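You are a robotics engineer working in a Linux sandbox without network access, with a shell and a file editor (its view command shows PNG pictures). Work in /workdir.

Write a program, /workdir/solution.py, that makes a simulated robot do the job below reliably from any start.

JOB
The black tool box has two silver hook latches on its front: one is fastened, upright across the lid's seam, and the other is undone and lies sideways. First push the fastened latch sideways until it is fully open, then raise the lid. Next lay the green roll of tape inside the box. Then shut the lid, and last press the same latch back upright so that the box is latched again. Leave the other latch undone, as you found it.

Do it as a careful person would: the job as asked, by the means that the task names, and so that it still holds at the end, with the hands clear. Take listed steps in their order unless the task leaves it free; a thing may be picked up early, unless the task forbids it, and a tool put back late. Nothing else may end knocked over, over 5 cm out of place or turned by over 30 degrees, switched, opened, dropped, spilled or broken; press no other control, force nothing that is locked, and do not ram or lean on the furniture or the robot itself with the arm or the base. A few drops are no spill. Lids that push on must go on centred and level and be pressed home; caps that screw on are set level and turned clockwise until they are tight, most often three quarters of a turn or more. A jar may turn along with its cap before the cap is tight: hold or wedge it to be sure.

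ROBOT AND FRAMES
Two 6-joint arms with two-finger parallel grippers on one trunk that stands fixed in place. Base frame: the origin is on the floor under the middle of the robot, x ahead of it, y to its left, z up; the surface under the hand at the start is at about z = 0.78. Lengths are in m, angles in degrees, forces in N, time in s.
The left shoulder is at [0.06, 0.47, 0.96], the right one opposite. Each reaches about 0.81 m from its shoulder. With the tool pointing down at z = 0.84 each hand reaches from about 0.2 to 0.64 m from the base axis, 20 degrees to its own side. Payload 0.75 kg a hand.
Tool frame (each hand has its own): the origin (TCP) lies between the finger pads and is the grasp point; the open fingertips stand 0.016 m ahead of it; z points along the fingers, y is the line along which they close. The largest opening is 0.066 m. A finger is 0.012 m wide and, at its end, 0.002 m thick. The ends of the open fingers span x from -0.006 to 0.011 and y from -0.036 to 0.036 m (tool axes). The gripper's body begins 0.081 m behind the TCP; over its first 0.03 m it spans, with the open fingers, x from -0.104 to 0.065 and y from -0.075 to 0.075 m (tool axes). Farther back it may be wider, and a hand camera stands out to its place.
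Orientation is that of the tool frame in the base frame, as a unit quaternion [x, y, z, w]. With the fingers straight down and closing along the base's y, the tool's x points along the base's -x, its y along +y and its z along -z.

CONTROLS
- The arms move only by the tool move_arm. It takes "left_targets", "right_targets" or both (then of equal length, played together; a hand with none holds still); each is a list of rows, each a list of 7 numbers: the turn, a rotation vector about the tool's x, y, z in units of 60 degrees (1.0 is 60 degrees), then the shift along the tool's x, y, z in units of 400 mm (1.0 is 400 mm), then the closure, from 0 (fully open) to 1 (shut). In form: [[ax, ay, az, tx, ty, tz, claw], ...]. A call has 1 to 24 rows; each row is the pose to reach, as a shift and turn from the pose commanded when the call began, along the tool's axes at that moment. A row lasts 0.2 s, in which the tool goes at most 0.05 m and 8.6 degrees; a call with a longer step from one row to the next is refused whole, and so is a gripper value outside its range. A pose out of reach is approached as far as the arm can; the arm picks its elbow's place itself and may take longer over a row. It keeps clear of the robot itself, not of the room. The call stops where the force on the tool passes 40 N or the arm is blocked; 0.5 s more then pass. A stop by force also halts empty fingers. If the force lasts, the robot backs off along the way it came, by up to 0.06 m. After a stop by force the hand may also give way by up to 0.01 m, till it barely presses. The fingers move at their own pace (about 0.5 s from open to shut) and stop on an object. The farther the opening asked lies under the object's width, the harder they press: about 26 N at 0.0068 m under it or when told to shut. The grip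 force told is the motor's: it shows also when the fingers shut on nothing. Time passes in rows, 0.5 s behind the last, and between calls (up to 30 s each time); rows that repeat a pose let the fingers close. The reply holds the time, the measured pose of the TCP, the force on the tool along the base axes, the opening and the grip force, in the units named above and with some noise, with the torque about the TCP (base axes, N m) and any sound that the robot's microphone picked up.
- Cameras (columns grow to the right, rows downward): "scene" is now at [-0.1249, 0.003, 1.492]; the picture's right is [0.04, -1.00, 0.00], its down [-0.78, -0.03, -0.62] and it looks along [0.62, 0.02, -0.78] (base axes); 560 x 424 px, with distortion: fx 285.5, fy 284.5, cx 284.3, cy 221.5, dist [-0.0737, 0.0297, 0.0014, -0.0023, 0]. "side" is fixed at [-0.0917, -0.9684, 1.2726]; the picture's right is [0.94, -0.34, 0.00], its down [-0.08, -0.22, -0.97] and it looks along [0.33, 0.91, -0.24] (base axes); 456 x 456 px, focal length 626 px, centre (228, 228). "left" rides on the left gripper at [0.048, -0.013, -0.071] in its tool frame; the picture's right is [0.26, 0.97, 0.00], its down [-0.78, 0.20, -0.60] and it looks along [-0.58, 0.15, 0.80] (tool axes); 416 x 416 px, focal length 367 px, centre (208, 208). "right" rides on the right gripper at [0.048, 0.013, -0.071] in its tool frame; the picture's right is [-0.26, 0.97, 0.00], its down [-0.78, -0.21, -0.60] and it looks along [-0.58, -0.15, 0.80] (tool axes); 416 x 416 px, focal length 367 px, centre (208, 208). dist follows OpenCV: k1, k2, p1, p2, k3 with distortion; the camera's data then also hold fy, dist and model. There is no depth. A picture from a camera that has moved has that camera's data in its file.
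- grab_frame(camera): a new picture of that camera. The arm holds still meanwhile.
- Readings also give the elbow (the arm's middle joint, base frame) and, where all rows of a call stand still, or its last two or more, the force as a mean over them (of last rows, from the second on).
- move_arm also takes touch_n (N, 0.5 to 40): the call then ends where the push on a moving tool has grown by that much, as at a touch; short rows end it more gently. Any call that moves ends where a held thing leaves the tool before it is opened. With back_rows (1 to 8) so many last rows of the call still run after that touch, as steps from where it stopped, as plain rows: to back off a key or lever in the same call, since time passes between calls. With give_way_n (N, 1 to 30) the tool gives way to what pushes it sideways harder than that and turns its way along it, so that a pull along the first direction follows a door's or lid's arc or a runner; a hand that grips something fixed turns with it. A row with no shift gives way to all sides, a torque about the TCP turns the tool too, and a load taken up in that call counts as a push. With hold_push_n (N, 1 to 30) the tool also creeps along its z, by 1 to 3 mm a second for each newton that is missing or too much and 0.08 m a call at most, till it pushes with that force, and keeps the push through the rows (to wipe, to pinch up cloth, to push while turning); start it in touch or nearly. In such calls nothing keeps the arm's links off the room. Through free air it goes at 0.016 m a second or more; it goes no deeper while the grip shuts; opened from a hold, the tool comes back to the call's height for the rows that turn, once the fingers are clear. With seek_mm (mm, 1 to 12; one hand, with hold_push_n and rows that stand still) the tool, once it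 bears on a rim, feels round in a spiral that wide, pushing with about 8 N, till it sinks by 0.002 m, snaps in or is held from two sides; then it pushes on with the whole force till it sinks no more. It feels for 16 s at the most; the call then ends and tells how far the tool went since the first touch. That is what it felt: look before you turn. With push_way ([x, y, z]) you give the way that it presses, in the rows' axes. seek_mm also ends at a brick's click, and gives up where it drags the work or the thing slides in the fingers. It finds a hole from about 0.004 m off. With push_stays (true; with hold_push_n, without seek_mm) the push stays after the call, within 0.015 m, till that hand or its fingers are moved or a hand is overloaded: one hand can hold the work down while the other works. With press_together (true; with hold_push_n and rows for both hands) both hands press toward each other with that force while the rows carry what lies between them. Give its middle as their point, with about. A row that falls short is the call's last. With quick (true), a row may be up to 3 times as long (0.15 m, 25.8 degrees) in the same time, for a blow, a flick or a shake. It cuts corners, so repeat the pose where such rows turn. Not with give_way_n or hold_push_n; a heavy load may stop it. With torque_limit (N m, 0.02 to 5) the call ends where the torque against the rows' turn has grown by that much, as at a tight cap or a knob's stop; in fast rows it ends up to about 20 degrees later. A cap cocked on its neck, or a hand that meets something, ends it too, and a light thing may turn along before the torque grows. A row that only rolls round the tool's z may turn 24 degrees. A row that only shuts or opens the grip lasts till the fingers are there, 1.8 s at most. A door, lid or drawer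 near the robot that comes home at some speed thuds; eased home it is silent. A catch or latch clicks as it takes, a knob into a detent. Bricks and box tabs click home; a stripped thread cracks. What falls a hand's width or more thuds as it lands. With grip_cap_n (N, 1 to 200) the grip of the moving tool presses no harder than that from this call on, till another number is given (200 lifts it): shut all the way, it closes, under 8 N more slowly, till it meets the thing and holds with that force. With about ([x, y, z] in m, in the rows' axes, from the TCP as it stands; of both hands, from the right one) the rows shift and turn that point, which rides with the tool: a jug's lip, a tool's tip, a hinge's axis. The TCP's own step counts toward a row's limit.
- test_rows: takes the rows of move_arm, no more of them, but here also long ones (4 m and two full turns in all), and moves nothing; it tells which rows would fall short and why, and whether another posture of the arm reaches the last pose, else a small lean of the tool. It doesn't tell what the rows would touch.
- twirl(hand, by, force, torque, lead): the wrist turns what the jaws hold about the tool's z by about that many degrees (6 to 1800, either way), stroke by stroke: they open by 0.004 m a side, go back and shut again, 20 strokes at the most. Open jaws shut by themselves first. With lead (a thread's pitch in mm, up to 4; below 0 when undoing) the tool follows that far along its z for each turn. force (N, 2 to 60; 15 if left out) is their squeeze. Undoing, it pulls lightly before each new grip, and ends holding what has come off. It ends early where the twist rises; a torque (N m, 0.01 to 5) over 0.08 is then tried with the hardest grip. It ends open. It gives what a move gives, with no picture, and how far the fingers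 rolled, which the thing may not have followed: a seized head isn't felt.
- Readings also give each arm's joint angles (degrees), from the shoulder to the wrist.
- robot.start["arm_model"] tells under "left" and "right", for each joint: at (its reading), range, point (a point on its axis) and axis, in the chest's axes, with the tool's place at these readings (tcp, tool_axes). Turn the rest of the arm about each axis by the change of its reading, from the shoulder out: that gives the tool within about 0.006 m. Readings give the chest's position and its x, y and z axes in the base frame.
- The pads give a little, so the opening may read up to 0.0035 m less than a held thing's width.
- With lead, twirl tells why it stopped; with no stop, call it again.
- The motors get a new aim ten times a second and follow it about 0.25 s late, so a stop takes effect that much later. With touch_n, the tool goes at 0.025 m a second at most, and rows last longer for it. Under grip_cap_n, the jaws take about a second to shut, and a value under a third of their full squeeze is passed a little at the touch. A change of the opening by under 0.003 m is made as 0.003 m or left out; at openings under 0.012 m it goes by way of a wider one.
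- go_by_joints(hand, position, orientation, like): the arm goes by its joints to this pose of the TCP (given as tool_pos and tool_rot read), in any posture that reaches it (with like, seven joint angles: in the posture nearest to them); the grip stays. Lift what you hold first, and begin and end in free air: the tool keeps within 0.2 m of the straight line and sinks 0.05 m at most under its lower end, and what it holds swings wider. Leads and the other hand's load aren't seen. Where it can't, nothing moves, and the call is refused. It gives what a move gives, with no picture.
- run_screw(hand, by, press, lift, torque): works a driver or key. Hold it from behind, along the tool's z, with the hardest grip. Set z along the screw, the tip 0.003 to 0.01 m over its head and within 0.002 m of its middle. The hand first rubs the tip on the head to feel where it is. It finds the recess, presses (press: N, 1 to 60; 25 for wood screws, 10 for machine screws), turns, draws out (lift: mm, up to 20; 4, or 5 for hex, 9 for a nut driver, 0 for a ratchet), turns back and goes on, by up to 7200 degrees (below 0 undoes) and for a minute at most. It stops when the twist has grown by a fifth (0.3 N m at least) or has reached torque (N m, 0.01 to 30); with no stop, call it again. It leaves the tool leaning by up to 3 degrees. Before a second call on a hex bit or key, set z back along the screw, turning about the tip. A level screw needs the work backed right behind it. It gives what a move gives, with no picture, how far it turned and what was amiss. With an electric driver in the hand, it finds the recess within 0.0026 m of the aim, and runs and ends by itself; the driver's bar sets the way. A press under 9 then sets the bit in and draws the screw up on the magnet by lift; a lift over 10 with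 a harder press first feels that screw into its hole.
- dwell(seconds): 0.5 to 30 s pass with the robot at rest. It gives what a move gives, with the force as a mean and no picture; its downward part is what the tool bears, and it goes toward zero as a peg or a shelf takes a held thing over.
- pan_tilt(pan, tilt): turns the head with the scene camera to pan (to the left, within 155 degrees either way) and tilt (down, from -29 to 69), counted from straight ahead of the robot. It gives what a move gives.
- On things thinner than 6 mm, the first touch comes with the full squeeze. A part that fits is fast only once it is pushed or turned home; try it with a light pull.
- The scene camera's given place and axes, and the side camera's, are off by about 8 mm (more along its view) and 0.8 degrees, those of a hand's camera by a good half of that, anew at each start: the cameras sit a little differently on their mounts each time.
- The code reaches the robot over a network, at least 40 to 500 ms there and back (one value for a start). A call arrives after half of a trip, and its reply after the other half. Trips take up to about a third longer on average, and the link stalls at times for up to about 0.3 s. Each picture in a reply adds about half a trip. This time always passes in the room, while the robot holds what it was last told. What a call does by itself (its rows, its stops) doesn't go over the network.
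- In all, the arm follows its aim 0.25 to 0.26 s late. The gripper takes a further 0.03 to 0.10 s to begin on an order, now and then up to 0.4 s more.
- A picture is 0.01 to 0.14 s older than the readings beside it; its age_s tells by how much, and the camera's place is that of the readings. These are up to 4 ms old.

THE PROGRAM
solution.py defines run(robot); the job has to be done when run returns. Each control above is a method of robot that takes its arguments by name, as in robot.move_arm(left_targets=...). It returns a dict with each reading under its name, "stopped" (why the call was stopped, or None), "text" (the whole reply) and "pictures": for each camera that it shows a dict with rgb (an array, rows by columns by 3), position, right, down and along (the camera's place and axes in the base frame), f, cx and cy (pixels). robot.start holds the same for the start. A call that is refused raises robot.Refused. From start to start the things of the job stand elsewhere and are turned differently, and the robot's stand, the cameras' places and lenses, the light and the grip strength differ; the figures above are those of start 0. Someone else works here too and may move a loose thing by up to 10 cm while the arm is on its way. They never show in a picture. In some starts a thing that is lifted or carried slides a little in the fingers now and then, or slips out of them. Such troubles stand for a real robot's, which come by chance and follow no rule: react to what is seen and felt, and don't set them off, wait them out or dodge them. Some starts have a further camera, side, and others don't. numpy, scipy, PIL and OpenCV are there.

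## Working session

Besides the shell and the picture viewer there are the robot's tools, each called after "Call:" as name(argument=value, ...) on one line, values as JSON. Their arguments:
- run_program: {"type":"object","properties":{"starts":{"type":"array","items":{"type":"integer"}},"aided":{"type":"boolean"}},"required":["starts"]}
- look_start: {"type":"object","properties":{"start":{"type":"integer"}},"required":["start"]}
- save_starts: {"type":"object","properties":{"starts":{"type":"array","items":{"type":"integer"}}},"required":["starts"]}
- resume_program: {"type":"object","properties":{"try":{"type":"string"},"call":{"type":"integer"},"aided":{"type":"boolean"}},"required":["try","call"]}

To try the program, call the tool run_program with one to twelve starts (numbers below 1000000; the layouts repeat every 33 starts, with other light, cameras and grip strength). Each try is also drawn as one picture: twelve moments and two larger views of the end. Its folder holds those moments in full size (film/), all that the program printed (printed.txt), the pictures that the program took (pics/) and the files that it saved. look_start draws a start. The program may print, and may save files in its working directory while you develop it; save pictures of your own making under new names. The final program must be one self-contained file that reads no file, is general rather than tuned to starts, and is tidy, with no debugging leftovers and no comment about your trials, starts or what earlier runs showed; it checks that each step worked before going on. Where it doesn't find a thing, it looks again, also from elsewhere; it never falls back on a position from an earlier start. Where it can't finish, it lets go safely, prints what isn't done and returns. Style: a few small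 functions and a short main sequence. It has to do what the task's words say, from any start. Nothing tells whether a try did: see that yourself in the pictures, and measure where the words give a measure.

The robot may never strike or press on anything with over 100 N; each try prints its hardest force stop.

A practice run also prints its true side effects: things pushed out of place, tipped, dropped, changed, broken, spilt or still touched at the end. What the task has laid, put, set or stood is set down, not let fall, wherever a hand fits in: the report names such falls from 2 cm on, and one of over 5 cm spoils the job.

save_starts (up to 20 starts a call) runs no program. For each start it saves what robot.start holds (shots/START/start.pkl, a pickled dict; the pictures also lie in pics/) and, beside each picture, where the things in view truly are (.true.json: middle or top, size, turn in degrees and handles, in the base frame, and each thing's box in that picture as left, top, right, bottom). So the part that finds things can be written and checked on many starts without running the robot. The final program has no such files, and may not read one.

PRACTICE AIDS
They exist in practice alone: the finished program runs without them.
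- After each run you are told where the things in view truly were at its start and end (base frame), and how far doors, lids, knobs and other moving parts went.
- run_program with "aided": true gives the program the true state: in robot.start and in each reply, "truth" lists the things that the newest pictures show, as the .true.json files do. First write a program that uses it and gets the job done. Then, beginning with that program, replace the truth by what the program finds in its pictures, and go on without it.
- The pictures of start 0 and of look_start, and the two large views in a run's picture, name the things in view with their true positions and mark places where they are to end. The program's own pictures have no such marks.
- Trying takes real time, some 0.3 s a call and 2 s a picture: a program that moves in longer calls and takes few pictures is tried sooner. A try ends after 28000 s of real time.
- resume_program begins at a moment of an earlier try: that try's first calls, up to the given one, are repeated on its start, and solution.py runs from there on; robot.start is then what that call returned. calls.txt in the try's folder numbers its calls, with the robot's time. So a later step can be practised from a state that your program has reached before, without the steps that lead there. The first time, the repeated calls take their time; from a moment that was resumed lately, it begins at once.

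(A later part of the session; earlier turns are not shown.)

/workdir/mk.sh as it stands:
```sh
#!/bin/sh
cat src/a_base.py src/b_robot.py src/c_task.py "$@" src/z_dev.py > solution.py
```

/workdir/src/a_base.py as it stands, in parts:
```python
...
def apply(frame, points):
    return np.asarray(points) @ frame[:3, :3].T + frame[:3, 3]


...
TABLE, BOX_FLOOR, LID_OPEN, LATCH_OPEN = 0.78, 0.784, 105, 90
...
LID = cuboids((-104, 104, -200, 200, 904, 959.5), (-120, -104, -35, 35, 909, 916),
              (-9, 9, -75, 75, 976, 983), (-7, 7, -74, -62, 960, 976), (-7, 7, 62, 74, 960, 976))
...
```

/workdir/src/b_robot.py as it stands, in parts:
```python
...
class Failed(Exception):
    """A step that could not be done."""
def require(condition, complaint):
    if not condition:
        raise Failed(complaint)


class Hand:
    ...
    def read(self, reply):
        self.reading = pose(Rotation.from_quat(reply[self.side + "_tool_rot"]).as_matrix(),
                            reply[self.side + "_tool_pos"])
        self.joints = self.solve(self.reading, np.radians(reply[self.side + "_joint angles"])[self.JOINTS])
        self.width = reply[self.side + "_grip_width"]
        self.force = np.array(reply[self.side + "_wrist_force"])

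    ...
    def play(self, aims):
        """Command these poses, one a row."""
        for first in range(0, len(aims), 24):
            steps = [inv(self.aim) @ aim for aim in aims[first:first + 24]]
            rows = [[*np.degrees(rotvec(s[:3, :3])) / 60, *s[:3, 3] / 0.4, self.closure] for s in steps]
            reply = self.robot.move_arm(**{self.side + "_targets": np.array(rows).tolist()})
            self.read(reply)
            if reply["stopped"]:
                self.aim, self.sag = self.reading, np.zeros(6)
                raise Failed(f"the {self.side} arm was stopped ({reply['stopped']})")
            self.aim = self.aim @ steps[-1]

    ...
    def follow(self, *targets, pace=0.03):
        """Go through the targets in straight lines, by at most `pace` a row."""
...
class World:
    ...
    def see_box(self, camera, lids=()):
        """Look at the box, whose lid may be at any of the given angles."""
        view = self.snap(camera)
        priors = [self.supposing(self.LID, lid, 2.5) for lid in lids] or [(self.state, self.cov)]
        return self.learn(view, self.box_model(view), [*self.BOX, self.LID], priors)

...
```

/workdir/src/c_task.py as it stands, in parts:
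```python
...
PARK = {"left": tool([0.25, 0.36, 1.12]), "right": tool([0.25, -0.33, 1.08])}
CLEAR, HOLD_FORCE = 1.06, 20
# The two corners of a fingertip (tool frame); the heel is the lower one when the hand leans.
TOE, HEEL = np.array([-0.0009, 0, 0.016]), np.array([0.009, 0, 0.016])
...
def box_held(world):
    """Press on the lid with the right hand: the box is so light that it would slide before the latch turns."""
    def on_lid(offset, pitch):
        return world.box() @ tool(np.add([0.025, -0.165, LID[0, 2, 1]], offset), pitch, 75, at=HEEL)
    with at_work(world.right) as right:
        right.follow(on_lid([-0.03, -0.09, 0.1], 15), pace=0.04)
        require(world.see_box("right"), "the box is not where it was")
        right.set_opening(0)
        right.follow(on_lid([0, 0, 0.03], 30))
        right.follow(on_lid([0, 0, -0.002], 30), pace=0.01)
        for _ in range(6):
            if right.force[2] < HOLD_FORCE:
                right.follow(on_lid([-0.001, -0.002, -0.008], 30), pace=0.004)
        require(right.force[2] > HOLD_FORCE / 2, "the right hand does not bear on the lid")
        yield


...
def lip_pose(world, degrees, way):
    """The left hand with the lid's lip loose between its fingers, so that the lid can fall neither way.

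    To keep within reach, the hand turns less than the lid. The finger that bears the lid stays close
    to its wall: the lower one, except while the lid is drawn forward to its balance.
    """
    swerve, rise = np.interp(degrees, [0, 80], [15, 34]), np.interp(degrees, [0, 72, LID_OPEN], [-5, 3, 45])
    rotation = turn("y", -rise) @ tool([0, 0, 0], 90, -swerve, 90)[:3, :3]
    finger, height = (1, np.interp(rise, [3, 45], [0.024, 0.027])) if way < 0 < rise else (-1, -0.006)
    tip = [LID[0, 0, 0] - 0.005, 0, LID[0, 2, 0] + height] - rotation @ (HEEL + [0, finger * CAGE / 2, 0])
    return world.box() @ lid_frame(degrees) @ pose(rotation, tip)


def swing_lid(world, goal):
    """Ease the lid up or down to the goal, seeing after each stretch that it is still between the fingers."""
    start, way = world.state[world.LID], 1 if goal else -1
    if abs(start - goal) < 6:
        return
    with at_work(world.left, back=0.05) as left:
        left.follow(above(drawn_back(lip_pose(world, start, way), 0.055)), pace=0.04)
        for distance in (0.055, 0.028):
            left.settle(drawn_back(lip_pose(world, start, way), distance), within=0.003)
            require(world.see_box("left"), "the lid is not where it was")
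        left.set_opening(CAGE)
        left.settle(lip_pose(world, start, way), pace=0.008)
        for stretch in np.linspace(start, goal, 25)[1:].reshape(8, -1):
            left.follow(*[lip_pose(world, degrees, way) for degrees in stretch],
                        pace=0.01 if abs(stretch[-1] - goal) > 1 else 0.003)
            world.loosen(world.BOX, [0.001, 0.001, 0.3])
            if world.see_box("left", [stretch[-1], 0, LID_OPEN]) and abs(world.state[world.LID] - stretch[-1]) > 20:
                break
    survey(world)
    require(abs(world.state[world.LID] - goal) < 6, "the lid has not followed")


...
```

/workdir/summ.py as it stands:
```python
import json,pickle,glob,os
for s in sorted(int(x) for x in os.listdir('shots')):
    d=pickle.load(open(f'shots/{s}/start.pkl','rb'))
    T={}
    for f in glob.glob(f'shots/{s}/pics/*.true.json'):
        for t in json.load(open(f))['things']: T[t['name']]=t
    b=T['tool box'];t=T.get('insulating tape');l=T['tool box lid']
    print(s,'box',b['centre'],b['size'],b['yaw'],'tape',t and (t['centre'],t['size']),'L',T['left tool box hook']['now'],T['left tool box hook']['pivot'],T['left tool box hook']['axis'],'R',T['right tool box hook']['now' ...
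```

```bash
cd /workdir && python3 - <<'E'
p='src/c_task.py';s=open(p).read()
s=s.replace("np.interp(degrees, [0, 72, LID_OPEN], [-5, 3, 45])","np.interp(degrees, [0, 8, 72, LID_OPEN], [-4, 3, 3, 45])")
s=s.replace("if way < 0 < rise else (-1, -0.006)","if way < 0 and rise > 3 else (-1, -0.006)")
s=s.replace("""            if world.see_box("left", [stretch[-1], 0, LID_OPEN]) and abs(world.state[world.LID] - stretch[-1]) > 20:
                break
""","""            seen = world.see_box("left", [stretch[-1]]) or world.see_box("scene", [stretch[-1], 0, LID_OPEN])
            if seen and abs(world.state[world.LID] - stretch[-1]) > 20:
                break
""")
s=s.replace("""        for _ in range(6):
            if right.force[2] < HOLD_FORCE:
                right.follow(on_lid([-0.001, -0.002, -0.008], 30), pace=0.004)
        require(right.force[2] > HOLD_FORCE / 2, "the right hand does not bear on the lid")
""","""        right.follow(on_lid([-0.003, -0.007, -HOLD_DEPTH], 30), pace=0.005)
        require(apply(right.frame, HEEL)[2] > LID[0, 2, 1] - HOLD_DEPTH / 2, "the right hand does not bear on the lid")
""")
s=s.replace("CLEAR, HOLD_FORCE = 1.06, 20","CLEAR, HOLD_DEPTH = 1.06, 0.03")
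open(p,'w').write(s)
p='src/b_robot.py';s=open(p).read()
s=s.replace("""raise Failed(f"the {self.side} arm was stopped ({reply['stopped']})")""","""raise Failed(reply["stopped"])""")
open(p,'w').write(s)
E
./mk.sh; python3 ksim.py 3 5 21 32 17 2>&1 | grep -E "lid|^ +[a-z]+ +[a-z]" | head -20; python3 summ.py | cut -c1-120
```

```text
3 swing_latch, try 1: the right hand does not bear on the lid
swing_latch, try 2: the right hand does not bear on the lid
swing_latch, try 3: the right hand does not bear on the lid
swing_latch, try 4: the right hand does not bear on the lid
Stopped (giving up). Not done: open the latch, raise the lid, lay the tape in the box, shut the lid, fasten the latch
5 swing_latch, try 1: the right hand does not bear on the lid
swing_latch, try 2: the right hand does not bear on the lid
swing_latch, try 3: the right hand does not bear on the lid
swing_latch, try 4: the right hand does not bear on the lid
Stopped (giving up). Not done: open the latch, raise the lid, lay the tape in the box, shut the lid, fasten the latch
21 swing_latch, try 1: the right hand does not bear on the lid
swing_latch, try 2: the right hand does not bear on the lid
swing_latch, try 3: the right hand does not bear on the lid
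swing_latch, try 4: the right hand does not bear on the lid
Stopped (giving up). Not done: open the latch, raise the lid, lay the tape in the box, shut the lid, fasten the latch
32 swing_latch, try 1: the right hand does not bear on the lid
swing_latch, try 2: the right hand does not bear on the lid
swing_latch, try 3: the right hand does not bear on the lid
swing_latch, try 4: the right hand does not bear on the lid
Stopped (giving up). Not done: open the latch, raise the lid, lay the tape in the box, shut the lid, fasten the latch
0 box [0.39, 0.15, 0.841] [0.4, 0.208, 0.123] -90.0 tape ([0.409, -0.116, 0.789], [0.062, 0.062, 0.019]) L 90.0 [0.282, 
1 box [0.39, 0.1, 0.841] [0.4, 0.208, 0.123] -90.0 tape ([0.293, -0.311, 0.789], [0.062, 0.062, 0.019]) L 90.0 [0.282, 0
2 box [0.39, 0.15, 0.841] [0.4, 0.208, 0.123] -90.0 tape ([0.331, -0.115, 0.789], [0.062, 0.062, 0.019]) L 90.0 [0.282, 
3 box [0.334, 0.165, 0.841] [0.4, 0.208, 0.123] -99.0 tape ([0.283, -0.157, 0.789], [0.062, 0.062, 0.019]) L 90.0 [0.245
4 box [0.39, 0.15, 0.841] [0.4, 0.208, 0.123] -90.0 tape ([0.263, -0.229, 0.789], [0.062, 0.062, 0.019]) L 90.0 [0.282, 
5 box [0.314, 0.116, 0.841] [0.4, 0.208, 0.123] -86.0 tape ([0.363, -0.242, 0.789], [0.062, 0.062, 0.019]) L 90.0 [0.198
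6 box [0.39, 0.1, 0.841] [0.4, 0.208, 0.123] -90.0 tape ([0.306, -0.148, 0.789], [0.062, 0.062, 0.019]) L 90.0 [0.282, 0
7 box [0.39, 0.15, 0.841] [0.4, 0.208, 0.123] -90.0 tape ([0.364, -0.265, 0.789], [0.062, 0.062, 0.019]) L 90.0 [0.282, 
8 box [0.342, 0.208, 0.841] [0.4, 0.208, 0.123] -85.0 tape ([0.279, -0.27, 0.789], [0.062, 0.062, 0.019]) L 90.0 [0.224,
9 box [0.39, 0.15, 0.841] [0.4, 0.208, 0.123] -90.0 tape ([0.388, -0.162, 0.789], [0.062, 0.062, 0.019]) L 90.0 [0.282, 
10 box [0.44, 0.15, 0.841] [0.4, 0.208, 0.123] -90.0 tape ([0.469, -0.216, 0.789], [0.062, 0.062, 0.019]) L 90.0 [0.332,
11 box [0.39, 0.15, 0.841] [0.4, 0.208, 0.123] -90.0 tape ([0.302, -0.137, 0.789], [0.062, 0.062, 0.019]) L 90.0 [0.282,
12 box [0.348, 0.137, 0.841] [0.4, 0.208, 0.123] -91.0 tape ([0.265, -0.307, 0.789], [0.062, 0.062, 0.019]) L 90.0 [0.24
13 box [0.387, 0.221, 0.841] [0.4, 0.208, 0.123] -97.0 tape ([0.459, -0.141, 0.789], [0.062, 0.062, 0.019]) L 90.0 [0.29
14 box [0.39, 0.15, 0.841] [0.4, 0.208, 0.123] -90.0 tape ([0.306, -0.137, 0.789], [0.062, 0.062, 0.019]) L 90.0 [0.282,
15 box [0.353, 0.13, 0.841] [0.4, 0.208, 0.123] -88.0 tape ([0.474, -0.167, 0.789], [0.062, 0.062, 0.019]) L 90.0 [0.242
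16 box [0.39, 0.15, 0.841] [0.4, 0.208, 0.123] -90.0 tape ([0.4, -0.124, 0.789], [0.062, 0.062, 0.019]) L 90.0 [0.282, 0
17 box [0.335, 0.138, 0.841] [0.4, 0.208, 0.123] -83.0 tape ([0.282, -0.212, 0.789], [0.062, 0.062, 0.019]) L 90.0 [0.21
18 box [0.375, 0.063, 0.841] [0.4, 0.208, 0.123] -90.0 tape ([0.41, -0.29, 0.789], [0.062, 0.062, 0.019]) L 90.0 [0.267,
19 box [0.345, 0.06, 0.841] [0.4, 0.208, 0.123] -98.0 tape ([0.377, -0.223, 0.789], [0.062, 0.062, 0.019]) L 90.0 [0.254
20 box [0.39, 0.1, 0.841] [0.4, 0.208, 0.123] -90.0 tape ([0.284, -0.278, 0.789], [0.062, 0.062, 0.019]) L 90.0 [0.282, 
21 box [0.327, 0.156, 0.841] [0.4, 0.208, 0.123] -92.0 tape ([0.455, -0.256, 0.789], [0.062, 0.062, 0.019]) L 90.0 [0.22
22 box [0.339, 0.224, 0.841] [0.4, 0.208, 0.123] -85.0 tape ([0.255, -0.066, 0.789], [0.062, 0.062, 0.019]) L 90.0 [0.22
23 box [0.39, 0.1, 0.841] [0.4, 0.208, 0.123] -90.0 tape ([0.363, -0.25, 0.789], [0.062, 0.062, 0.019]) L 90.0 [0.282, 0
24 box [0.39, 0.15, 0.841] [0.4, 0.208, 0.123] -90.0 tape ([0.351, -0.177, 0.789], [0.062, 0.062, 0.019]) L 90.0 [0.282,
25 box [0.37, 0.143, 0.841] [0.4, 0.208, 0.123] -75.0 tape ([0.413, -0.298, 0.789], [0.062, 0.062, 0.019]) L 90.0 [0.237
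26 box [0.44, 0.15, 0.841] [0.4, 0.208, 0.123] -90.0 tape ([0.423, -0.126, 0.789], [0.062, 0.062, 0.019]) L 90.0 [0.332,
27 box [0.36, 0.129, 0.841] [0.4, 0.208, 0.123] -92.0 tape ([0.254, -0.239, 0.789], [0.062, 0.062, 0.019]) L 90.0 [0.256
28 box [0.375, 0.141, 0.841] [0.4, 0.208, 0.123] -80.0 tape ([0.468, -0.243, 0.789], [0.062, 0.062, 0.019]) L 90.0 [0.24
29 box [0.346, 0.106, 0.841] [0.4, 0.208, 0.123] -94.0 tape ([0.499, -0.183, 0.789], [0.062, 0.062, 0.019]) L 90.0 [0.24
30 box [0.39, 0.15, 0.841] [0.4, 0.208, 0.123] -90.0 tape ([0.265, -0.217, 0.789], [0.062, 0.062, 0.019]) L 90.0 [0.282,
31 box [0.39, 0.15, 0.841] [0.4, 0.208, 0.123] -90.0 tape ([0.299, -0.203, 0.789], [0.062, 0.062, 0.019]) L 90.0 [0.282,
32 box [0.32, 0.186, 0.841] [0.4, 0.208, 0.123] -83.0 tape ([0.343, -0.085, 0.789], [0.062, 0.062, 0.019]) L 90.0 [0.199
33 box [0.39, 0.15, 0.841] [0.4, 0.208, 0.123] -90.0 tape ([0.409, -0.116, 0.789], [0.062, 0.062, 0.019]) L 90.0 [0.282,
34 box [0.39, 0.1, 0.841] [0.4, 0.208, 0.123] -90.0 tape ([0.293, -0.311, 0.789], [0.062, 0.062, 0.019]) L 90.0 [0.282, 
35 box [0.39, 0.15, 0.841] [0.4, 0.208, 0.123] -90.0 tape ([0.331, -0.115, 0.789], [0.062, 0.062, 0.019]) L 90.0 [0.282,
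36 box [0.334, 0.165, 0.841] [0.4, 0.208, 0.123] -99.0 tape ([0.283, -0.157, 0.789], [0.062, 0.062, 0.019]) L 90.0 [0.24
37 box [0.39, 0.15, 0.841] [0.4, 0.208, 0.123] -90.0 tape ([0.263, -0.229, 0.789], [0.062, 0.062, 0.019]) L 90.0 [0.282,
38 box [0.314, 0.116, 0.841] [0.4, 0.208, 0.123] -86.0 tape ([0.363, -0.242, 0.789], [0.062, 0.062, 0.019]) L 90.0 [0.19
39 box [0.39, 0.1, 0.841] [0.4, 0.208, 0.123] -90.0 tape ([0.306, -0.148, 0.789], [0.062, 0.062, 0.019]) L 90.0 [0.282, 
```

```bash
cd /workdir && cat ksim.py
```

```text
import pickle,json,sys,inspect
src=''.join(open(f'src/{n}.py').read() for n in ('a_base','b_robot','c_task'))
exec(src.replace('print("Done','str("Done'));OFF=sum(open(f'src/{n}.py').read().count('\n') for n in ('a_base','b_robot'))
np.set_printoptions(precision=1,suppress=True,linewidth=190)
def boxpts(c,n=4): return np.array(list(itertools.product(*[np.linspace(a,b,n) for a,b in c])))
HULL=np.r_[boxpts([(-.035,.035),(-.075,.075),(-.111,-.081)]),boxpts([(.035,.065),(-.03,.03),(-.111,-.065)],3),boxpts([(-.104,-.035),(-.03,.03),(-.111,-.081)],3)]
FULL=boxpts([(-.104,.065),(-.075,.075),(-.111,-.081)],5)
def dist(P,frame,c):
    q=apply(inv(frame),P); d=np.maximum(c[:,0]-q,q-c[:,1]); return np.where((d<0).all(1),d.max(1),norm(d.clip(0),axis=1))
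class Sim:
    class Refused(Exception): pass
    def __init__(s,n,move=None):
        s.start=pickle.load(open(f'shots/{n}/start.pkl','rb'));s.T={}
        for cam in ('left','right','side','scene'):
            try: s.T.update({t['name']:t for t in json.load(open(f'shots/{n}/pics/000_{cam}.true.json'))['things']})
            except FileNotFoundError: pass
        b=s.T['tool box'];s.box=[*b['centre'][:2],b['yaw']+90];s.tape=np.array(s.T['insulating tape']['centre'][:2]);s.lid=0;s.hook=0
        if move is not None: s.tape=s.tape+move
        s.h={k:Hand(s,k) for k in ('left','right')};s.r=dict(s.start);s.stats={};s.calls=0;s.rows=0
    def note(s,k,v):
        k=(s.step,k)
        if v<s.stats.get(k,9e9): s.stats[k]=v
    def links(s,h):
        f=np.eye(4);P=[]
        for axis,point,rot in zip(h.axes,h.points,spin(h.axes*(h.joints-h.rest_joints)[:,None])):
            P.append(apply(f,point));f=f@pose(rot,point-rot@point)
        f=f@h.rest
        return f,np.r_[np.linspace(P[2],P[4],10),np.linspace(P[4],apply(f,[0,0,-.12]),3)]
    def move_arm(s,**kw):
        (k,rows),=kw.items();side=k.split('_')[0];h=s.h[side];base=h.aim;s.calls+=1;s.rows+=len(rows)
        st=[f.function for f in inspect.stack(0)];s.step=next((f for f in st if f in('find_fastened_latch','swing_latch','swing_lid','pick_tape','lay_in_box','stow_tape','prepare')),'?')[:10]+side[0].upper()
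        fr=[f for f in inspect.stack(0) if f.filename=='<string>' and f.lineno>OFF];s.step=f"{s.step} {fr[0].lineno-OFF}"
        loc=next((f.frame.f_locals for f in inspect.stack(0) if f.function=='swing_lid'),None) if 'swing_lid' in st else None
        for i,r in enumerate(rows):
            aim=base@pose(spin(np.radians(np.array(r[:3])*60)),np.array(r[3:6])*.4);g=gap(aim,h.aim);assert norm(g[:3])<.05 and np.degrees(norm(g[3:]))<8.6
            h.aim=aim;q=h.solve(aim,h.joints);s.note('-dq',-np.degrees(np.abs(q-h.joints).max()));h.joints=q
            s.note('limit',np.degrees(min((q-h.limits[0]).min(),(h.limits[1]-q).min())));s.note('q5',abs(np.degrees(q[4])))
            f,L=s.links(h);B=pose(turn('z',s.box[2]),[*s.box[:2],0]);P=apply(f,HULL)
            if loc and 'stage' in loc and 'at_work' not in st:
                t=apply(inv(B)@f,TOE)-HINGE;s.lid=np.clip(np.degrees(np.arctan2(t[2],-t[0]))-2,0,105)
            walls=cuboids((-104,-100,-200,200,780,903),(100,104,-200,200,780,903),(-104,104,-200,-196,780,903),(-104,104,196,200,780,903))
            solids=[('body',B,c) for c in walls]+[('lid',B@lid_frame(s.lid),c) for c in LID]+[('deck',np.eye(4),DECK[0])]
            solids+=[('base',np.eye(4),np.array([[-.01,.13],[y-.07,y+.07],[.8,.99]])) for y in(-.47,.47)]
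            for n,t in s.T.items():
                if 'size' in t and n not in('tool box','insulating tape') and t['tilt']<20: solids.append(('clut',pose(turn('z',t['yaw']),t['centre']),np.outer(t['size'],[-.5,.5])))
            for n,F,c in solids:
                if 'box_held' in st and n=='lid': continue
                s.note(n,1000*min(dist(P,F,c).min(),dist(L,F,c).min()-.035))
                if n in('deck','body'): s.note(n+'F',1000*dist(apply(f,FULL),F,c).min())
            o=s.h['left' if side=='right' else 'right'];fo,Lo=s.links(o);A=np.r_[P,L];Bo=np.r_[apply(fo,HULL),Lo]
            s.note('other',1000*norm(A[:,None]-Bo,axis=2).min())
        w=.066*(1-rows[-1][6])
        if side=='right' and s.step.startswith(('pick','lay')): w=max(w,.061)
        if s.step.startswith('lay'): s.tape=f[:2,3]
        s.r.update({side+'_tool_pos':f[:3,3],side+'_tool_rot':Rotation.from_matrix(f[:3,:3]).as_quat(),side+'_joint angles':np.insert(np.degrees(q),2,0),side+'_grip_width':w,'stopped':None,side+'_wrist_force':[0,0,25]})
        if 'swing_latch' in st:
            l=next(f.frame.f_locals for f in inspect.stack(0) if f.function=='swing_latch')
            if 'stroke' in l: s.hook=np.clip(l['stroke'][-1],0,90)
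        return s.r
    def pan_tilt(s,**k): pass
Hand.PLAY=np.zeros(6)
def calibrate(h,p): return 1,h.mount
def see_box(w,*a): w.state[:3]=w.robot.box;w.state[3]=w.robot.lid if w.robot.lid<100 else 105;return True
def see_latch(w,h,e): see_box(w);return w.robot.hook
def see_tape(w,c): w.state[w.TAPE]=w.robot.tape;return True
World.see_box,World.see_latch,World.see_tape=see_box,see_latch,see_tape
if __name__=='__main__':
    worst={}
    for n in [int(a) for a in sys.argv[1:]] or range(33):
        s=Sim(n);print(n,end=' ');run(s)
        for k,v in s.stats.items(): worst.setdefault(k,[]).append((round(v),n))
    print(s.calls,s.rows)
    steps=list(dict.fromkeys(k[0] for k in worst));keys=list(dict.fromkeys(k[1] for k in worst))
    print(' '*16+''.join('%9s'%k for k in keys))
    for st in steps: print('%16s'%st+''.join('%9s'%('%d@%d'%min(worst.get((st,k),[(0,-1)]))) for k in keys))
```

Call:
run_program(starts=[3,5,13,19,22,25,29,32,10,21,8,17], aided=true)

```text
start 3: the program ran to its end; ended at 309 s after 178 calls; force stops 0; side effects: none; picture: runs/016_start3/film.png
truly, at the start (base frame, m): right tool box hook middle [0.206, 0.065, 0.905], turned to 0.0 degrees (shut 0.0, open 90.0); tool box lid middle [0.332, 0.165, 0.947], turned to -0.0 degrees (shut 0.0, open 105.0); insulating tape middle [0.283, -0.157, 0.789], turned 148.0 degrees; left tool box hook middle [0.238, 0.269, 0.874], turned to 90.0 degrees (shut 0.0, open 90.0); tool box middle [0.334, 0.165, 0.841], turned -99.0 degrees; tin of nuts middle [0.535, 0.35, 0.8], turned -90.0 degrees; steel parts dish middle [0.57, 0.23, 0.801], turned -90.0 degrees; soldering iron rest middle [0.569, -0.08, 0.8], turned -90.0 degrees; spare heating element middle [0.578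, 0.059, 0.793], turned 60.0 degrees; new pointed soldering bit middle [0.586, 0.0, 0.783], turned -90.0 degrees
truly, at the end (base frame, m): right tool box hook middle [0.208, 0.063, 0.905], turned to 0.0 degrees (shut 0.0, open 90.0); tool box lid middle [0.333, 0.164, 0.947], turned to -0.0 degrees (shut 0.0, open 105.0); insulating tape middle [0.318, 0.113, 0.793], turned 150.0 degrees; left tool box hook middle [0.239, 0.267, 0.875], turned to 90.0 degrees (shut 0.0, open 90.0); tool box middle [0.335, 0.164, 0.841], turned -99.0 degrees; tin of nuts middle [0.535, 0.35, 0.8], turned -90.0 degrees
truly, parts that move: right tool box hook turns from 0 (shut) to 90 (open) degrees: 0 at the start, 0 to 90 on the way, 0 at the end; tool box lid turns from 0 (shut) to 105 (open) degrees: -0 at the start, -0 to 105 on the way, -0 at the end; left tool box hook turns from 0 (shut) to 90 (open) degrees: 90 at the start, 90 to 90 on the way, 90 at the end; amplifier bass knob turns from -135 (shut) to 135 (open) degrees: -0 at the start, -0 to -0 on the way, -0 at the end; amplifier treble knob turns from -135 (shut) to 135 (open) degrees: -0 at the start, -0 to -0 on the way, -0 at the end; amplifier volume knob turns from -135 (shut) to 135 (open) degrees: -0 at the start, -0 to -0 on the way, -0 at the end; test bulb switch turns from -11 (shut) to 11 (open) degrees: -11 at the start, -11 to -11 on the way, -11 at the end
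swing_lid, try 1: the lid has not followed
Done: the tape is in the box, and the box is shut and latched.
calls 178 time 308.6 low matches [(49, 0.63), (57, 0.61), (60, 0.71), (62, 0.43), (74, 0.7), (76, 0.65), (80, 0.55), (121, 0.71), (123, 0.63), (127, 0.67), (129, 0.69), (135, 0.72), (139, 0.66), (156, 0.64)]

start 5: the program ran to its end; ended at 334 s after 168 calls; force stops 0; side effects: none; picture: runs/016_start5/film.png
truly, at the start (base frame, m): right tool box hook middle [0.212, -0.01, 0.905], turned to 0.0 degrees (shut 0.0, open 90.0); tool box lid middle [0.312, 0.116, 0.947], turned to -0.0 degrees (shut 0.0, open 105.0); insulating tape middle [0.363, -0.242, 0.789], turned 112.0 degrees; left tool box hook middle [0.197, 0.195, 0.875], turned to 90.0 degrees (shut 0.0, open 90.0); tool box middle [0.314, 0.116, 0.841], turned -86.0 degrees; soldering iron rest middle [0.569, -0.03, 0.8], turned -90.0 degrees
truly, at the end (base frame, m): right tool box hook middle [0.212, -0.009, 0.905], turned to 0.0 degrees (shut 0.0, open 90.0); tool box lid middle [0.312, 0.116, 0.947], turned to -0.0 degrees (shut 0.0, open 105.0); insulating tape middle [0.302, 0.063, 0.793], turned 113.0 degrees; left tool box hook middle [0.198, 0.196, 0.875], turned to 90.0 degrees (shut 0.0, open 90.0); tool box middle [0.314, 0.117, 0.841], turned -86.0 degrees; tin of nuts middle [0.535, 0.4, 0.8], turned -90.0 degrees
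truly, parts that move: right tool box hook turns from 0 (shut) to 90 (open) degrees: 0 at the start, 0 to 90 on the way, 0 at the end; tool box lid turns from 0 (shut) to 105 (open) degrees: -0 at the start, -0 to 105 on the way, -0 at the end; left tool box hook turns from 0 (shut) to 90 (open) degrees: 90 at the start, 90 to 90 on the way, 90 at the end; amplifier treble knob turns from -135 (shut) to 135 (open) degrees: -0 at the start, -0 to -0 on the way, -0 at the end; amplifier bass knob turns from -135 (shut) to 135 (open) degrees: -0 at the start, -0 to -0 on the way, -0 at the end; amplifier volume knob turns from -135 (shut) to 135 (open) degrees: -0 at the start, -0 to -0 on the way, -0 at the end; test bulb switch turns from -11 (shut) to 11 (open) degrees: -11 at the start, -11 to -11 on the way, -11 at the end
Done: the tape is in the box, and the box is shut and latched.
calls 168 time 333.6 low matches [(62, 0.71), (64, 0.57)]

start 13: the program ran to its end; ended at 335 s after 168 calls; force stops 0; side effects: none; picture: runs/016_start13/film.png
truly, at the start (base frame, m): right tool box hook middle [0.263, 0.117, 0.905], turned to 0.0 degrees (shut 0.0, open 90.0); tool box lid middle [0.385, 0.221, 0.947], turned to -0.0 degrees (shut 0.0, open 105.0); insulating tape middle [0.459, -0.141, 0.789], turned -94.0 degrees; left tool box hook middle [0.288, 0.321, 0.874], turned to 90.0 degrees (shut 0.0, open 90.0); tool box middle [0.387, 0.221, 0.841], turned -97.0 degrees; steel parts dish middle [0.62, 0.33, 0.801], turned -90.0 degrees; tin of nuts middle [0.585, 0.45, 0.8], turned -90.0 degrees; stick of solder middle [0.64, 0.22, 0.782], turned -84.0 degrees
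truly, at the end (base frame, m): right tool box hook middle [0.261, 0.118, 0.905], turned to 0.0 degrees (shut 0.0, open 90.0); tool box lid middle [0.385, 0.222, 0.947], turned to -0.0 degrees (shut 0.0, open 105.0); insulating tape middle [0.367, 0.17, 0.793], turned -90.0 degrees; left tool box hook middle [0.288, 0.322, 0.875], turned to 90.0 degrees (shut 0.0, open 90.0); tool box middle [0.386, 0.221, 0.841], turned -97.0 degrees
truly, parts that move: right tool box hook turns from 0 (shut) to 90 (open) degrees: 0 at the start, 0 to 90 on the way, 0 at the end; tool box lid turns from 0 (shut) to 105 (open) degrees: -0 at the start, -0 to 105 on the way, -0 at the end; left tool box hook turns from 0 (shut) to 90 (open) degrees: 90 at the start, 90 to 90 on the way, 90 at the end; amplifier treble knob turns from -135 (shut) to 135 (open) degrees: -0 at the start, -0 to -0 on the way, -0 at the end; amplifier bass knob turns from -135 (shut) to 135 (open) degrees: -0 at the start, -0 to -0 on the way, -0 at the end; amplifier volume knob turns from -135 (shut) to 135 (open) degrees: -0 at the start, -0 to -0 on the way, -0 at the end; test bulb switch turns from -11 (shut) to 11 (open) degrees: -11 at the start, -11 to -11 on the way, -11 at the end
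stow_tape, try 1: the tape has been moved
Done: the tape is in the box, and the box is shut and latched.
calls 168 time 335.2 low matches [(58, 0.68), (60, 0.61), (114, 0.65), (120, 0.65), (122, 0.64)]

start 19: the program ran to its end; ended at 311 s after 172 calls; force stops 0; side effects: none; picture: runs/016_start19/film.png
truly, at the start (base frame, m): right tool box hook middle [0.218, -0.041, 0.905], turned to 0.0 degrees (shut 0.0, open 90.0); tool box lid middle [0.343, 0.06, 0.947], turned to -0.0 degrees (shut 0.0, open 105.0); insulating tape middle [0.377, -0.223, 0.789], turned 94.0 degrees; left tool box hook middle [0.248, 0.163, 0.875], turned to 90.0 degrees (shut 0.0, open 90.0); tool box middle [0.345, 0.06, 0.841], turned -98.0 degrees
truly, at the end (base frame, m): right tool box hook middle [0.219, -0.04, 0.905], turned to 1.8 degrees (shut 0.0, open 90.0); tool box lid middle [0.344, 0.062, 0.947], turned to -0.0 degrees (shut 0.0, open 105.0); insulating tape middle [0.33, 0.009, 0.793], turned 95.0 degrees; left tool box hook middle [0.249, 0.164, 0.875], turned to 90.0 degrees (shut 0.0, open 90.0); tin of nuts middle [0.535, 0.35, 0.8], turned -90.0 degrees; tool box middle [0.346, 0.062, 0.841], turned -98.0 degrees
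truly, parts that move: right tool box hook turns from 0 (shut) to 90 (open) degrees: 0 at the start, 0 to 90 on the way, 1.8 at the end; tool box lid turns from 0 (shut) to 105 (open) degrees: -0 at the start, -0 to 105 on the way, -0 at the end; left tool box hook turns from 0 (shut) to 90 (open) degrees: 90 at the start, 90 to 90 on the way, 90 at the end; amplifier treble knob turns from -135 (shut) to 135 (open) degrees: -0 at the start, -0 to -0 on the way, -0 at the end; amplifier bass knob turns from -135 (shut) to 135 (open) degrees: -0 at the start, -0 to -0 on the way, -0 at the end; test bulb switch turns from -11 (shut) to 11 (open) degrees: -11 at the start, -11 to -11 on the way, -11 at the end; amplifier volume knob turns from -135 (shut) to 135 (open) degrees: -0 at the start, -0 to -0 on the way, -0 at the end
stow_tape, try 1: the tape has been moved
Done: the tape is in the box, and the box is shut and latched.
calls 172 time 310.4 low matches [(28, 0.72), (53, 0.63), (59, 0.64), (61, 0.65), (63, 0.5), (79, np.float32(0.4)), (123, 0.7), (125, 0.57), (134, 0.69), (136, 0.62)]

start 22: the program ran to its end; ended at 287 s after 163 calls; force stops 0; side effects: none; picture: runs/016_start22/film.png
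truly, at the start (base frame, m): right tool box hook middle [0.239, 0.097, 0.905], turned to 0.0 degrees (shut 0.0, open 90.0); tool box lid middle [0.337, 0.224, 0.947], turned to -0.0 degrees (shut 0.0, open 105.0); insulating tape middle [0.255, -0.066, 0.789], turned 53.0 degrees; left tool box hook middle [0.221, 0.302, 0.875], turned to 90.0 degrees (shut 0.0, open 90.0); tool box middle [0.339, 0.224, 0.841], turned -85.0 degrees
truly, at the end (base frame, m): right tool box hook middle [0.239, 0.096, 0.905], turned to 0.0 degrees (shut 0.0, open 90.0); tool box lid middle [0.338, 0.223, 0.947], turned to -0.0 degrees (shut 0.0, open 105.0); insulating tape middle [0.335, 0.168, 0.793], turned 52.0 degrees; left tool box hook middle [0.222, 0.301, 0.875], turned to 90.0 degrees (shut 0.0, open 90.0); tool box middle [0.34, 0.223, 0.841], turned -85.0 degrees
truly, parts that move: right tool box hook turns from 0 (shut) to 90 (open) degrees: 0 at the start, 0 to 90 on the way, 0 at the end; tool box lid turns from 0 (shut) to 105 (open) degrees: -0 at the start, -0 to 105 on the way, -0 at the end; left tool box hook turns from 0 (shut) to 90 (open) degrees: 90 at the start, 90 to 90 on the way, 90 at the end; amplifier treble knob turns from -135 (shut) to 135 (open) degrees: -0 at the start, -0 to -0 on the way, -0 at the end; amplifier bass knob turns from -135 (shut) to 135 (open) degrees: -0 at the start, -0 to -0 on the way, -0 at the end; amplifier volume knob turns from -135 (shut) to 135 (open) degrees: -0 at the start, -0 to -0 on the way, -0 at the end; test bulb switch turns from -11 (shut) to 11 (open) degrees: -11 at the start, -11 to -11 on the way, -11 at the end
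Done: the tape is in the box, and the box is shut and latched.
calls 163 time 286.8 low matches [(60, 0.71), (62, 0.56), (112, 0.71), (116, 0.7), (118, 0.7)]

start 25: the program ran to its end; ended at 304 s after 170 calls; force stops 0; side effects: none; picture: runs/016_start25/film.png
truly, at the start (base frame, m): right tool box hook middle [0.292, 0.001, 0.905], turned to 0.0 degrees (shut 0.0, open 90.0); tool box lid middle [0.368, 0.143, 0.947], turned to -0.0 degrees (shut 0.0, open 105.0); insulating tape middle [0.413, -0.298, 0.789], turned -37.0 degrees; left tool box hook middle [0.241, 0.2, 0.875], turned to 90.0 degrees (shut 0.0, open 90.0); tool box middle [0.37, 0.143, 0.841], turned -75.0 degrees
truly, at the end (base frame, m): right tool box hook middle [0.291, 0.002, 0.905], turned to 0.0 degrees (shut 0.0, open 90.0); tool box lid middle [0.368, 0.144, 0.947], turned to -0.0 degrees (shut 0.0, open 105.0); insulating tape middle [0.372, 0.084, 0.793], turned -32.0 degrees; left tool box hook middle [0.241, 0.202, 0.875], turned to 90.0 degrees (shut 0.0, open 90.0); tool box middle [0.37, 0.144, 0.841], turned -76.0 degrees
truly, parts that move: right tool box hook turns from 0 (shut) to 90 (open) degrees: 0 at the start, 0 to 90 on the way, 0 at the end; tool box lid turns from 0 (shut) to 105 (open) degrees: -0 at the start, -0 to 105 on the way, -0 at the end; left tool box hook turns from 0 (shut) to 90 (open) degrees: 90 at the start, 90 to 90 on the way, 90 at the end; amplifier treble knob turns from -135 (shut) to 135 (open) degrees: -0 at the start, -0 to -0 on the way, -0 at the end; amplifier bass knob turns from -135 (shut) to 135 (open) degrees: -0 at the start, -0 to -0 on the way, -0 at the end; amplifier volume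 knob turns from -135 (shut) to 135 (open) degrees: -0 at the start, -0 to -0 on the way, -0 at the end
Done: the tape is in the box, and the box is shut and latched.
calls 170 time 303.5 low matches [(26, 0.67), (55, 0.71), (57, 0.63), (59, 0.63), (63, 0.48), (117, 0.71)]

start 29: the program ran to its end; ended at 267 s after 161 calls; force stops 0; side effects: none; picture: runs/016_start29/film.png
truly, at the start (base frame, m): right tool box hook middle [0.228, -0.005, 0.905], turned to 0.0 degrees (shut 0.0, open 90.0); tool box lid middle [0.344, 0.106, 0.947], turned to -0.0 degrees (shut 0.0, open 105.0); insulating tape middle [0.499, -0.183, 0.789], turned 17.0 degrees; left tool box hook middle [0.241, 0.2, 0.875], turned to 90.0 degrees (shut 0.0, open 90.0); tool box middle [0.346, 0.106, 0.841], turned -94.0 degrees
truly, at the end (base frame, m): right tool box hook middle [0.23, -0.007, 0.905], turned to 0.0 degrees (shut 0.0, open 90.0); tool box lid middle [0.346, 0.105, 0.947], turned to -0.0 degrees (shut 0.0, open 105.0); insulating tape middle [0.33, 0.051, 0.793], turned 16.0 degrees; left tool box hook middle [0.243, 0.199, 0.875], turned to 90.0 degrees (shut 0.0, open 90.0); tool box middle [0.348, 0.105, 0.841], turned -93.0 degrees
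truly, parts that move: right tool box hook turns from 0 (shut) to 90 (open) degrees: 0 at the start, 0 to 90 on the way, 0 at the end; tool box lid turns from 0 (shut) to 105 (open) degrees: -0 at the start, -0 to 105 on the way, -0 at the end; left tool box hook turns from 0 (shut) to 90 (open) degrees: 90 at the start, 90 to 90 on the way, 90 at the end; amplifier bass knob turns from -135 (shut) to 135 (open) degrees: -0 at the start, -0 to -0 on the way, -0 at the end; amplifier volume knob turns from -135 (shut) to 135 (open) degrees: -0 at the start, -0 to -0 on the way, -0 at the end; test bulb switch turns from -11 (shut) to 11 (open) degrees: -11 at the start, -11 to -11 on the way, -11 at the end; amplifier treble knob turns from -135 (shut) to 135 (open) degrees: -0 at the start, -0 to -0 on the way, -0 at the end
Done: the tape is in the box, and the box is shut and latched.
calls 161 time 266.7 low matches [(60, 0.66), (64, 0.51), (105, 0.65)]

start 32: the program ran to its end; ended at 368 s after 164 calls; force stops 0; side effects: none; picture: runs/016_start32/film.png
truly, at the start (base frame, m): right tool box hook middle [0.225, 0.054, 0.905], turned to 0.0 degrees (shut 0.0, open 90.0); tool box lid middle [0.318, 0.186, 0.947], turned to -0.0 degrees (shut 0.0, open 105.0); insulating tape middle [0.343, -0.085, 0.789], turned -78.0 degrees; left tool box hook middle [0.199, 0.259, 0.875], turned to 90.0 degrees (shut 0.0, open 90.0); tool box middle [0.32, 0.186, 0.841], turned -83.0 degrees; tin of nuts middle [0.535, 0.4, 0.8], turned -90.0 degrees; steel parts dish middle [0.57, 0.28, 0.801], turned -90.0 degrees; steel nut middle [0.535, 0.417, 0.787], turned -15.0 degrees; steel nut middle [0.55, 0.392, 0.787], turned -65.0 degrees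; steel nut middle [0.55, 0.408, 0.787], turned -40.0 degrees
truly, at the end (base frame, m): right tool box hook middle [0.224, 0.055, 0.905], turned to 0.0 degrees (shut 0.0, open 90.0); tool box lid middle [0.318, 0.186, 0.947], turned to -0.0 degrees (shut 0.0, open 105.0); insulating tape middle [0.314, 0.132, 0.793], turned -78.0 degrees; left tool box hook middle [0.199, 0.26, 0.875], turned to 90.0 degrees (shut 0.0, open 90.0); tool box middle [0.32, 0.186, 0.841], turned -83.0 degrees; tin of nuts middle [0.535, 0.4, 0.8], turned -90.0 degrees
truly, parts that move: right tool box hook turns from 0 (shut) to 90 (open) degrees: 0 at the start, 0 to 90 on the way, 0 at the end; tool box lid turns from 0 (shut) to 105 (open) degrees: -0 at the start, -0 to 105 on the way, -0 at the end; left tool box hook turns from 0 (shut) to 90 (open) degrees: 90 at the start, 90 to 90 on the way, 90 at the end; amplifier treble knob turns from -135 (shut) to 135 (open) degrees: -0 at the start, -0 to -0 on the way, -0 at the end; amplifier bass knob turns from -135 (shut) to 135 (open) degrees: -0 at the start, -0 to -0 on the way, -0 at the end; amplifier volume knob turns from -135 (shut) to 135 (open) degrees: -0 at the start, -0 to -0 on the way, -0 at the end; test bulb switch turns from -11 (shut) to 11 (open) degrees: -11 at the start, -11 to -11 on the way, -11 at the end
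Done: the tape is in the box, and the box is shut and latched.
calls 164 time 367.5 low matches [(46, 0.72), (54, 0.67), (56, 0.63), (62, 0.39), (114, 0.7), (116, 0.71), (122, 0.71), (124, 0.58)]

start 10: the program ran to its end; ended at 421 s after 201 calls; force stops 0; side effects: none; picture: runs/016_start10/film.png
truly, at the start (base frame, m): right tool box hook middle [0.329, 0.031, 0.905], turned to 0.0 degrees (shut 0.0, open 90.0); tool box lid middle [0.438, 0.15, 0.947], turned to -0.0 degrees (shut 0.0, open 105.0); insulating tape middle [0.469, -0.216, 0.789], turned -126.0 degrees; left tool box hook middle [0.329, 0.237, 0.875], turned to 90.0 degrees (shut 0.0, open 90.0); tool box middle [0.44, 0.15, 0.841], turned -90.0 degrees
truly, at the end (base frame, m): right tool box hook middle [0.329, 0.03, 0.905], turned to 0.0 degrees (shut 0.0, open 90.0); tool box lid middle [0.438, 0.148, 0.947], turned to -0.0 degrees (shut 0.0, open 105.0); insulating tape middle [0.43, 0.088, 0.793], turned -128.0 degrees; left tool box hook middle [0.33, 0.236, 0.875], turned to 90.0 degrees (shut 0.0, open 90.0); tool box middle [0.44, 0.148, 0.841], turned -90.0 degrees
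truly, parts that move: right tool box hook turns from 0 (shut) to 90 (open) degrees: 0 at the start, 0 to 90 on the way, 0 at the end; tool box lid turns from 0 (shut) to 105 (open) degrees: -0 at the start, -0 to 105 on the way, -0 at the end; left tool box hook turns from 0 (shut) to 90 (open) degrees: 90 at the start, 90 to 90 on the way, 90 at the end; amplifier treble knob turns from -135 (shut) to 135 (open) degrees: -0 at the start, -0 to -0 on the way, -0 at the end; amplifier bass knob turns from -135 (shut) to 135 (open) degrees: -0 at the start, -0 to -0 on the way, -0 at the end; amplifier volume knob turns from -135 (shut) to 135 (open) degrees: -0 at the start, -0 to -0 on the way, -0 at the end; test bulb switch turns from -11 (shut) to 11 (open) degrees: -11 at the start, -11 to -11 on the way, -11 at the end
swing_latch, try 1: the latch has not come round
Done: the tape is in the box, and the box is shut and latched.
calls 201 time 420.8 low matches [(21, 0.72), (51, 0.7), (57, 0.67), (63, 0.64), (117, 0.68)]

start 21: the program ran to its end; ended at 323 s after 166 calls; force stops 0; side effects: none; picture: runs/016_start21/film.png
truly, at the start (base frame, m): right tool box hook middle [0.213, 0.041, 0.905], turned to 0.0 degrees (shut 0.0, open 90.0); tool box lid middle [0.325, 0.156, 0.947], turned to -0.0 degrees (shut 0.0, open 105.0); insulating tape middle [0.455, -0.256, 0.789], turned 57.0 degrees; left tool box hook middle [0.219, 0.247, 0.875], turned to 90.0 degrees (shut 0.0, open 90.0); tool box middle [0.327, 0.156, 0.841], turned -92.0 degrees; steel parts dish middle [0.57, 0.23, 0.801], turned -90.0 degrees; tin of nuts middle [0.535, 0.35, 0.8], turned -90.0 degrees; spare heating element middle [0.578, 0.059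, 0.793], turned 60.0 degrees; stick of solder middle [0.59, 0.12, 0.782], turned -84.0 degrees
truly, at the end (base frame, m): right tool box hook middle [0.213, 0.046, 0.905], turned to 0.0 degrees (shut 0.0, open 90.0); tool box lid middle [0.327, 0.16, 0.947], turned to -0.0 degrees (shut 0.0, open 105.0); insulating tape middle [0.319, 0.106, 0.793], turned 58.0 degrees; left tool box hook middle [0.223, 0.252, 0.875], turned to 90.0 degrees (shut 0.0, open 90.0); tool box middle [0.329, 0.16, 0.841], turned -93.0 degrees
truly, parts that move: right tool box hook turns from 0 (shut) to 90 (open) degrees: 0 at the start, 0 to 90 on the way, 0 at the end; tool box lid turns from 0 (shut) to 105 (open) degrees: -0 at the start, -0 to 105 on the way, -0 at the end; left tool box hook turns from 0 (shut) to 90 (open) degrees: 90 at the start, 90 to 90 on the way, 90 at the end; amplifier treble knob turns from -135 (shut) to 135 (open) degrees: -0 at the start, -0 to -0 on the way, -0 at the end; amplifier bass knob turns from -135 (shut) to 135 (open) degrees: -0 at the start, -0 to -0 on the way, -0 at the end; amplifier volume knob turns from -135 (shut) to 135 (open) degrees: -0 at the start, -0 to -0 on the way, -0 at the end
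Done: the tape is in the box, and the box is shut and latched.
calls 166 time 322.8 low matches [(61, 0.67), (63, 0.52), (107, 0.66), (122, 0.71), (124, 0.72)]

start 8: the program ran to its end; ended at 277 s after 159 calls; force stops 0; side effects: none; picture: runs/016_start8/film.png
truly, at the start (base frame, m): right tool box hook middle [0.242, 0.08, 0.905], turned to 0.0 degrees (shut 0.0, open 90.0); tool box lid middle [0.34, 0.208, 0.947], turned to -0.0 degrees (shut 0.0, open 105.0); insulating tape middle [0.279, -0.27, 0.789], turned 165.0 degrees; left tool box hook middle [0.224, 0.285, 0.875], turned to 90.0 degrees (shut 0.0, open 90.0); tool box middle [0.342, 0.208, 0.841], turned -85.0 degrees; steel parts dish middle [0.57, 0.28, 0.801], turned -90.0 degrees; spare heating element middle [0.578, 0.109, 0.793], turned 60.0 degrees; tin of nuts middle [0.535, 0.4, 0.8], turned -90.0 degrees
truly, at the end (base frame, m): right tool box hook middle [0.243, 0.08, 0.905], turned to 0.0 degrees (shut 0.0, open 90.0); tool box lid middle [0.341, 0.207, 0.947], turned to -0.0 degrees (shut 0.0, open 105.0); insulating tape middle [0.333, 0.154, 0.793], turned 167.0 degrees; left tool box hook middle [0.225, 0.285, 0.875], turned to 90.0 degrees (shut 0.0, open 90.0); tool box middle [0.343, 0.208, 0.841], turned -85.0 degrees
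truly, parts that move: right tool box hook turns from 0 (shut) to 90 (open) degrees: 0 at the start, 0 to 90 on the way, 0 at the end; tool box lid turns from 0 (shut) to 105 (open) degrees: -0 at the start, -0 to 105 on the way, -0 at the end; left tool box hook turns from 0 (shut) to 90 (open) degrees: 90 at the start, 90 to 90 on the way, 90 at the end; amplifier bass knob turns from -135 (shut) to 135 (open) degrees: -0 at the start, -0 to -0 on the way, -0 at the end; amplifier treble knob turns from -135 (shut) to 135 (open) degrees: -0 at the start, -0 to -0 on the way, -0 at the end; amplifier volume knob turns from -135 (shut) to 135 (open) degrees: -0 at the start, -0 to -0 on the way, -0 at the end; test bulb switch turns from -11 (shut) to 11 (open) degrees: -11 at the start, -11 to -11 on the way, -11 at the end
Done: the tape is in the box, and the box is shut and latched.
calls 159 time 277.1 low matches [(61, 0.51)]

start 17: the program ran to its end; ended at 270 s after 163 calls; force stops 0; side effects: none; picture: runs/016_start17/film.png
truly, at the start (base frame, m): right tool box hook middle [0.238, 0.008, 0.905], turned to 0.0 degrees (shut 0.0, open 90.0); tool box lid middle [0.333, 0.138, 0.947], turned to -0.0 degrees (shut 0.0, open 105.0); insulating tape middle [0.282, -0.212, 0.789], turned 81.0 degrees; left tool box hook middle [0.215, 0.212, 0.875], turned to 90.0 degrees (shut 0.0, open 90.0); tool box middle [0.335, 0.138, 0.841], turned -83.0 degrees; spare heating element middle [0.578, 0.109, 0.793], turned 60.0 degrees; soldering iron rest middle [0.569, -0.03, 0.8], turned -90.0 degrees
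truly, at the end (base frame, m): right tool box hook middle [0.237, 0.01, 0.905], turned to 0.0 degrees (shut 0.0, open 90.0); tool box lid middle [0.333, 0.139, 0.947], turned to -0.0 degrees (shut 0.0, open 105.0); insulating tape middle [0.328, 0.086, 0.793], turned 81.0 degrees; left tool box hook middle [0.216, 0.215, 0.875], turned to 90.0 degrees (shut 0.0, open 90.0); tool box middle [0.335, 0.14, 0.841], turned -84.0 degrees; tin of nuts middle [0.535, 0.4, 0.8], turned -90.0 degrees
truly, parts that move: right tool box hook turns from 0 (shut) to 90 (open) degrees: 0 at the start, 0 to 90 on the way, 0 at the end; tool box lid turns from 0 (shut) to 105 (open) degrees: -0 at the start, -0 to 105 on the way, -0 at the end; left tool box hook turns from 0 (shut) to 90 (open) degrees: 90 at the start, 90 to 90 on the way, 90 at the end; amplifier treble knob turns from -135 (shut) to 135 (open) degrees: -0 at the start, -0 to -0 on the way, -0 at the end; amplifier bass knob turns from -135 (shut) to 135 (open) degrees: -0 at the start, -0 to -0 on the way, -0 at the end; amplifier volume knob turns from -135 (shut) to 135 (open) degrees: -0 at the start, -0 to -0 on the way, -0 at the end; test bulb switch turns from -11 (shut) to 11 (open) degrees: -11 at the start, -11 to -11 on the way, -11 at the end
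Done: the tape is in the box, and the box is shut and latched.
calls 163 time 270.2 low matches [(60, 0.71), (62, 0.62)]
```

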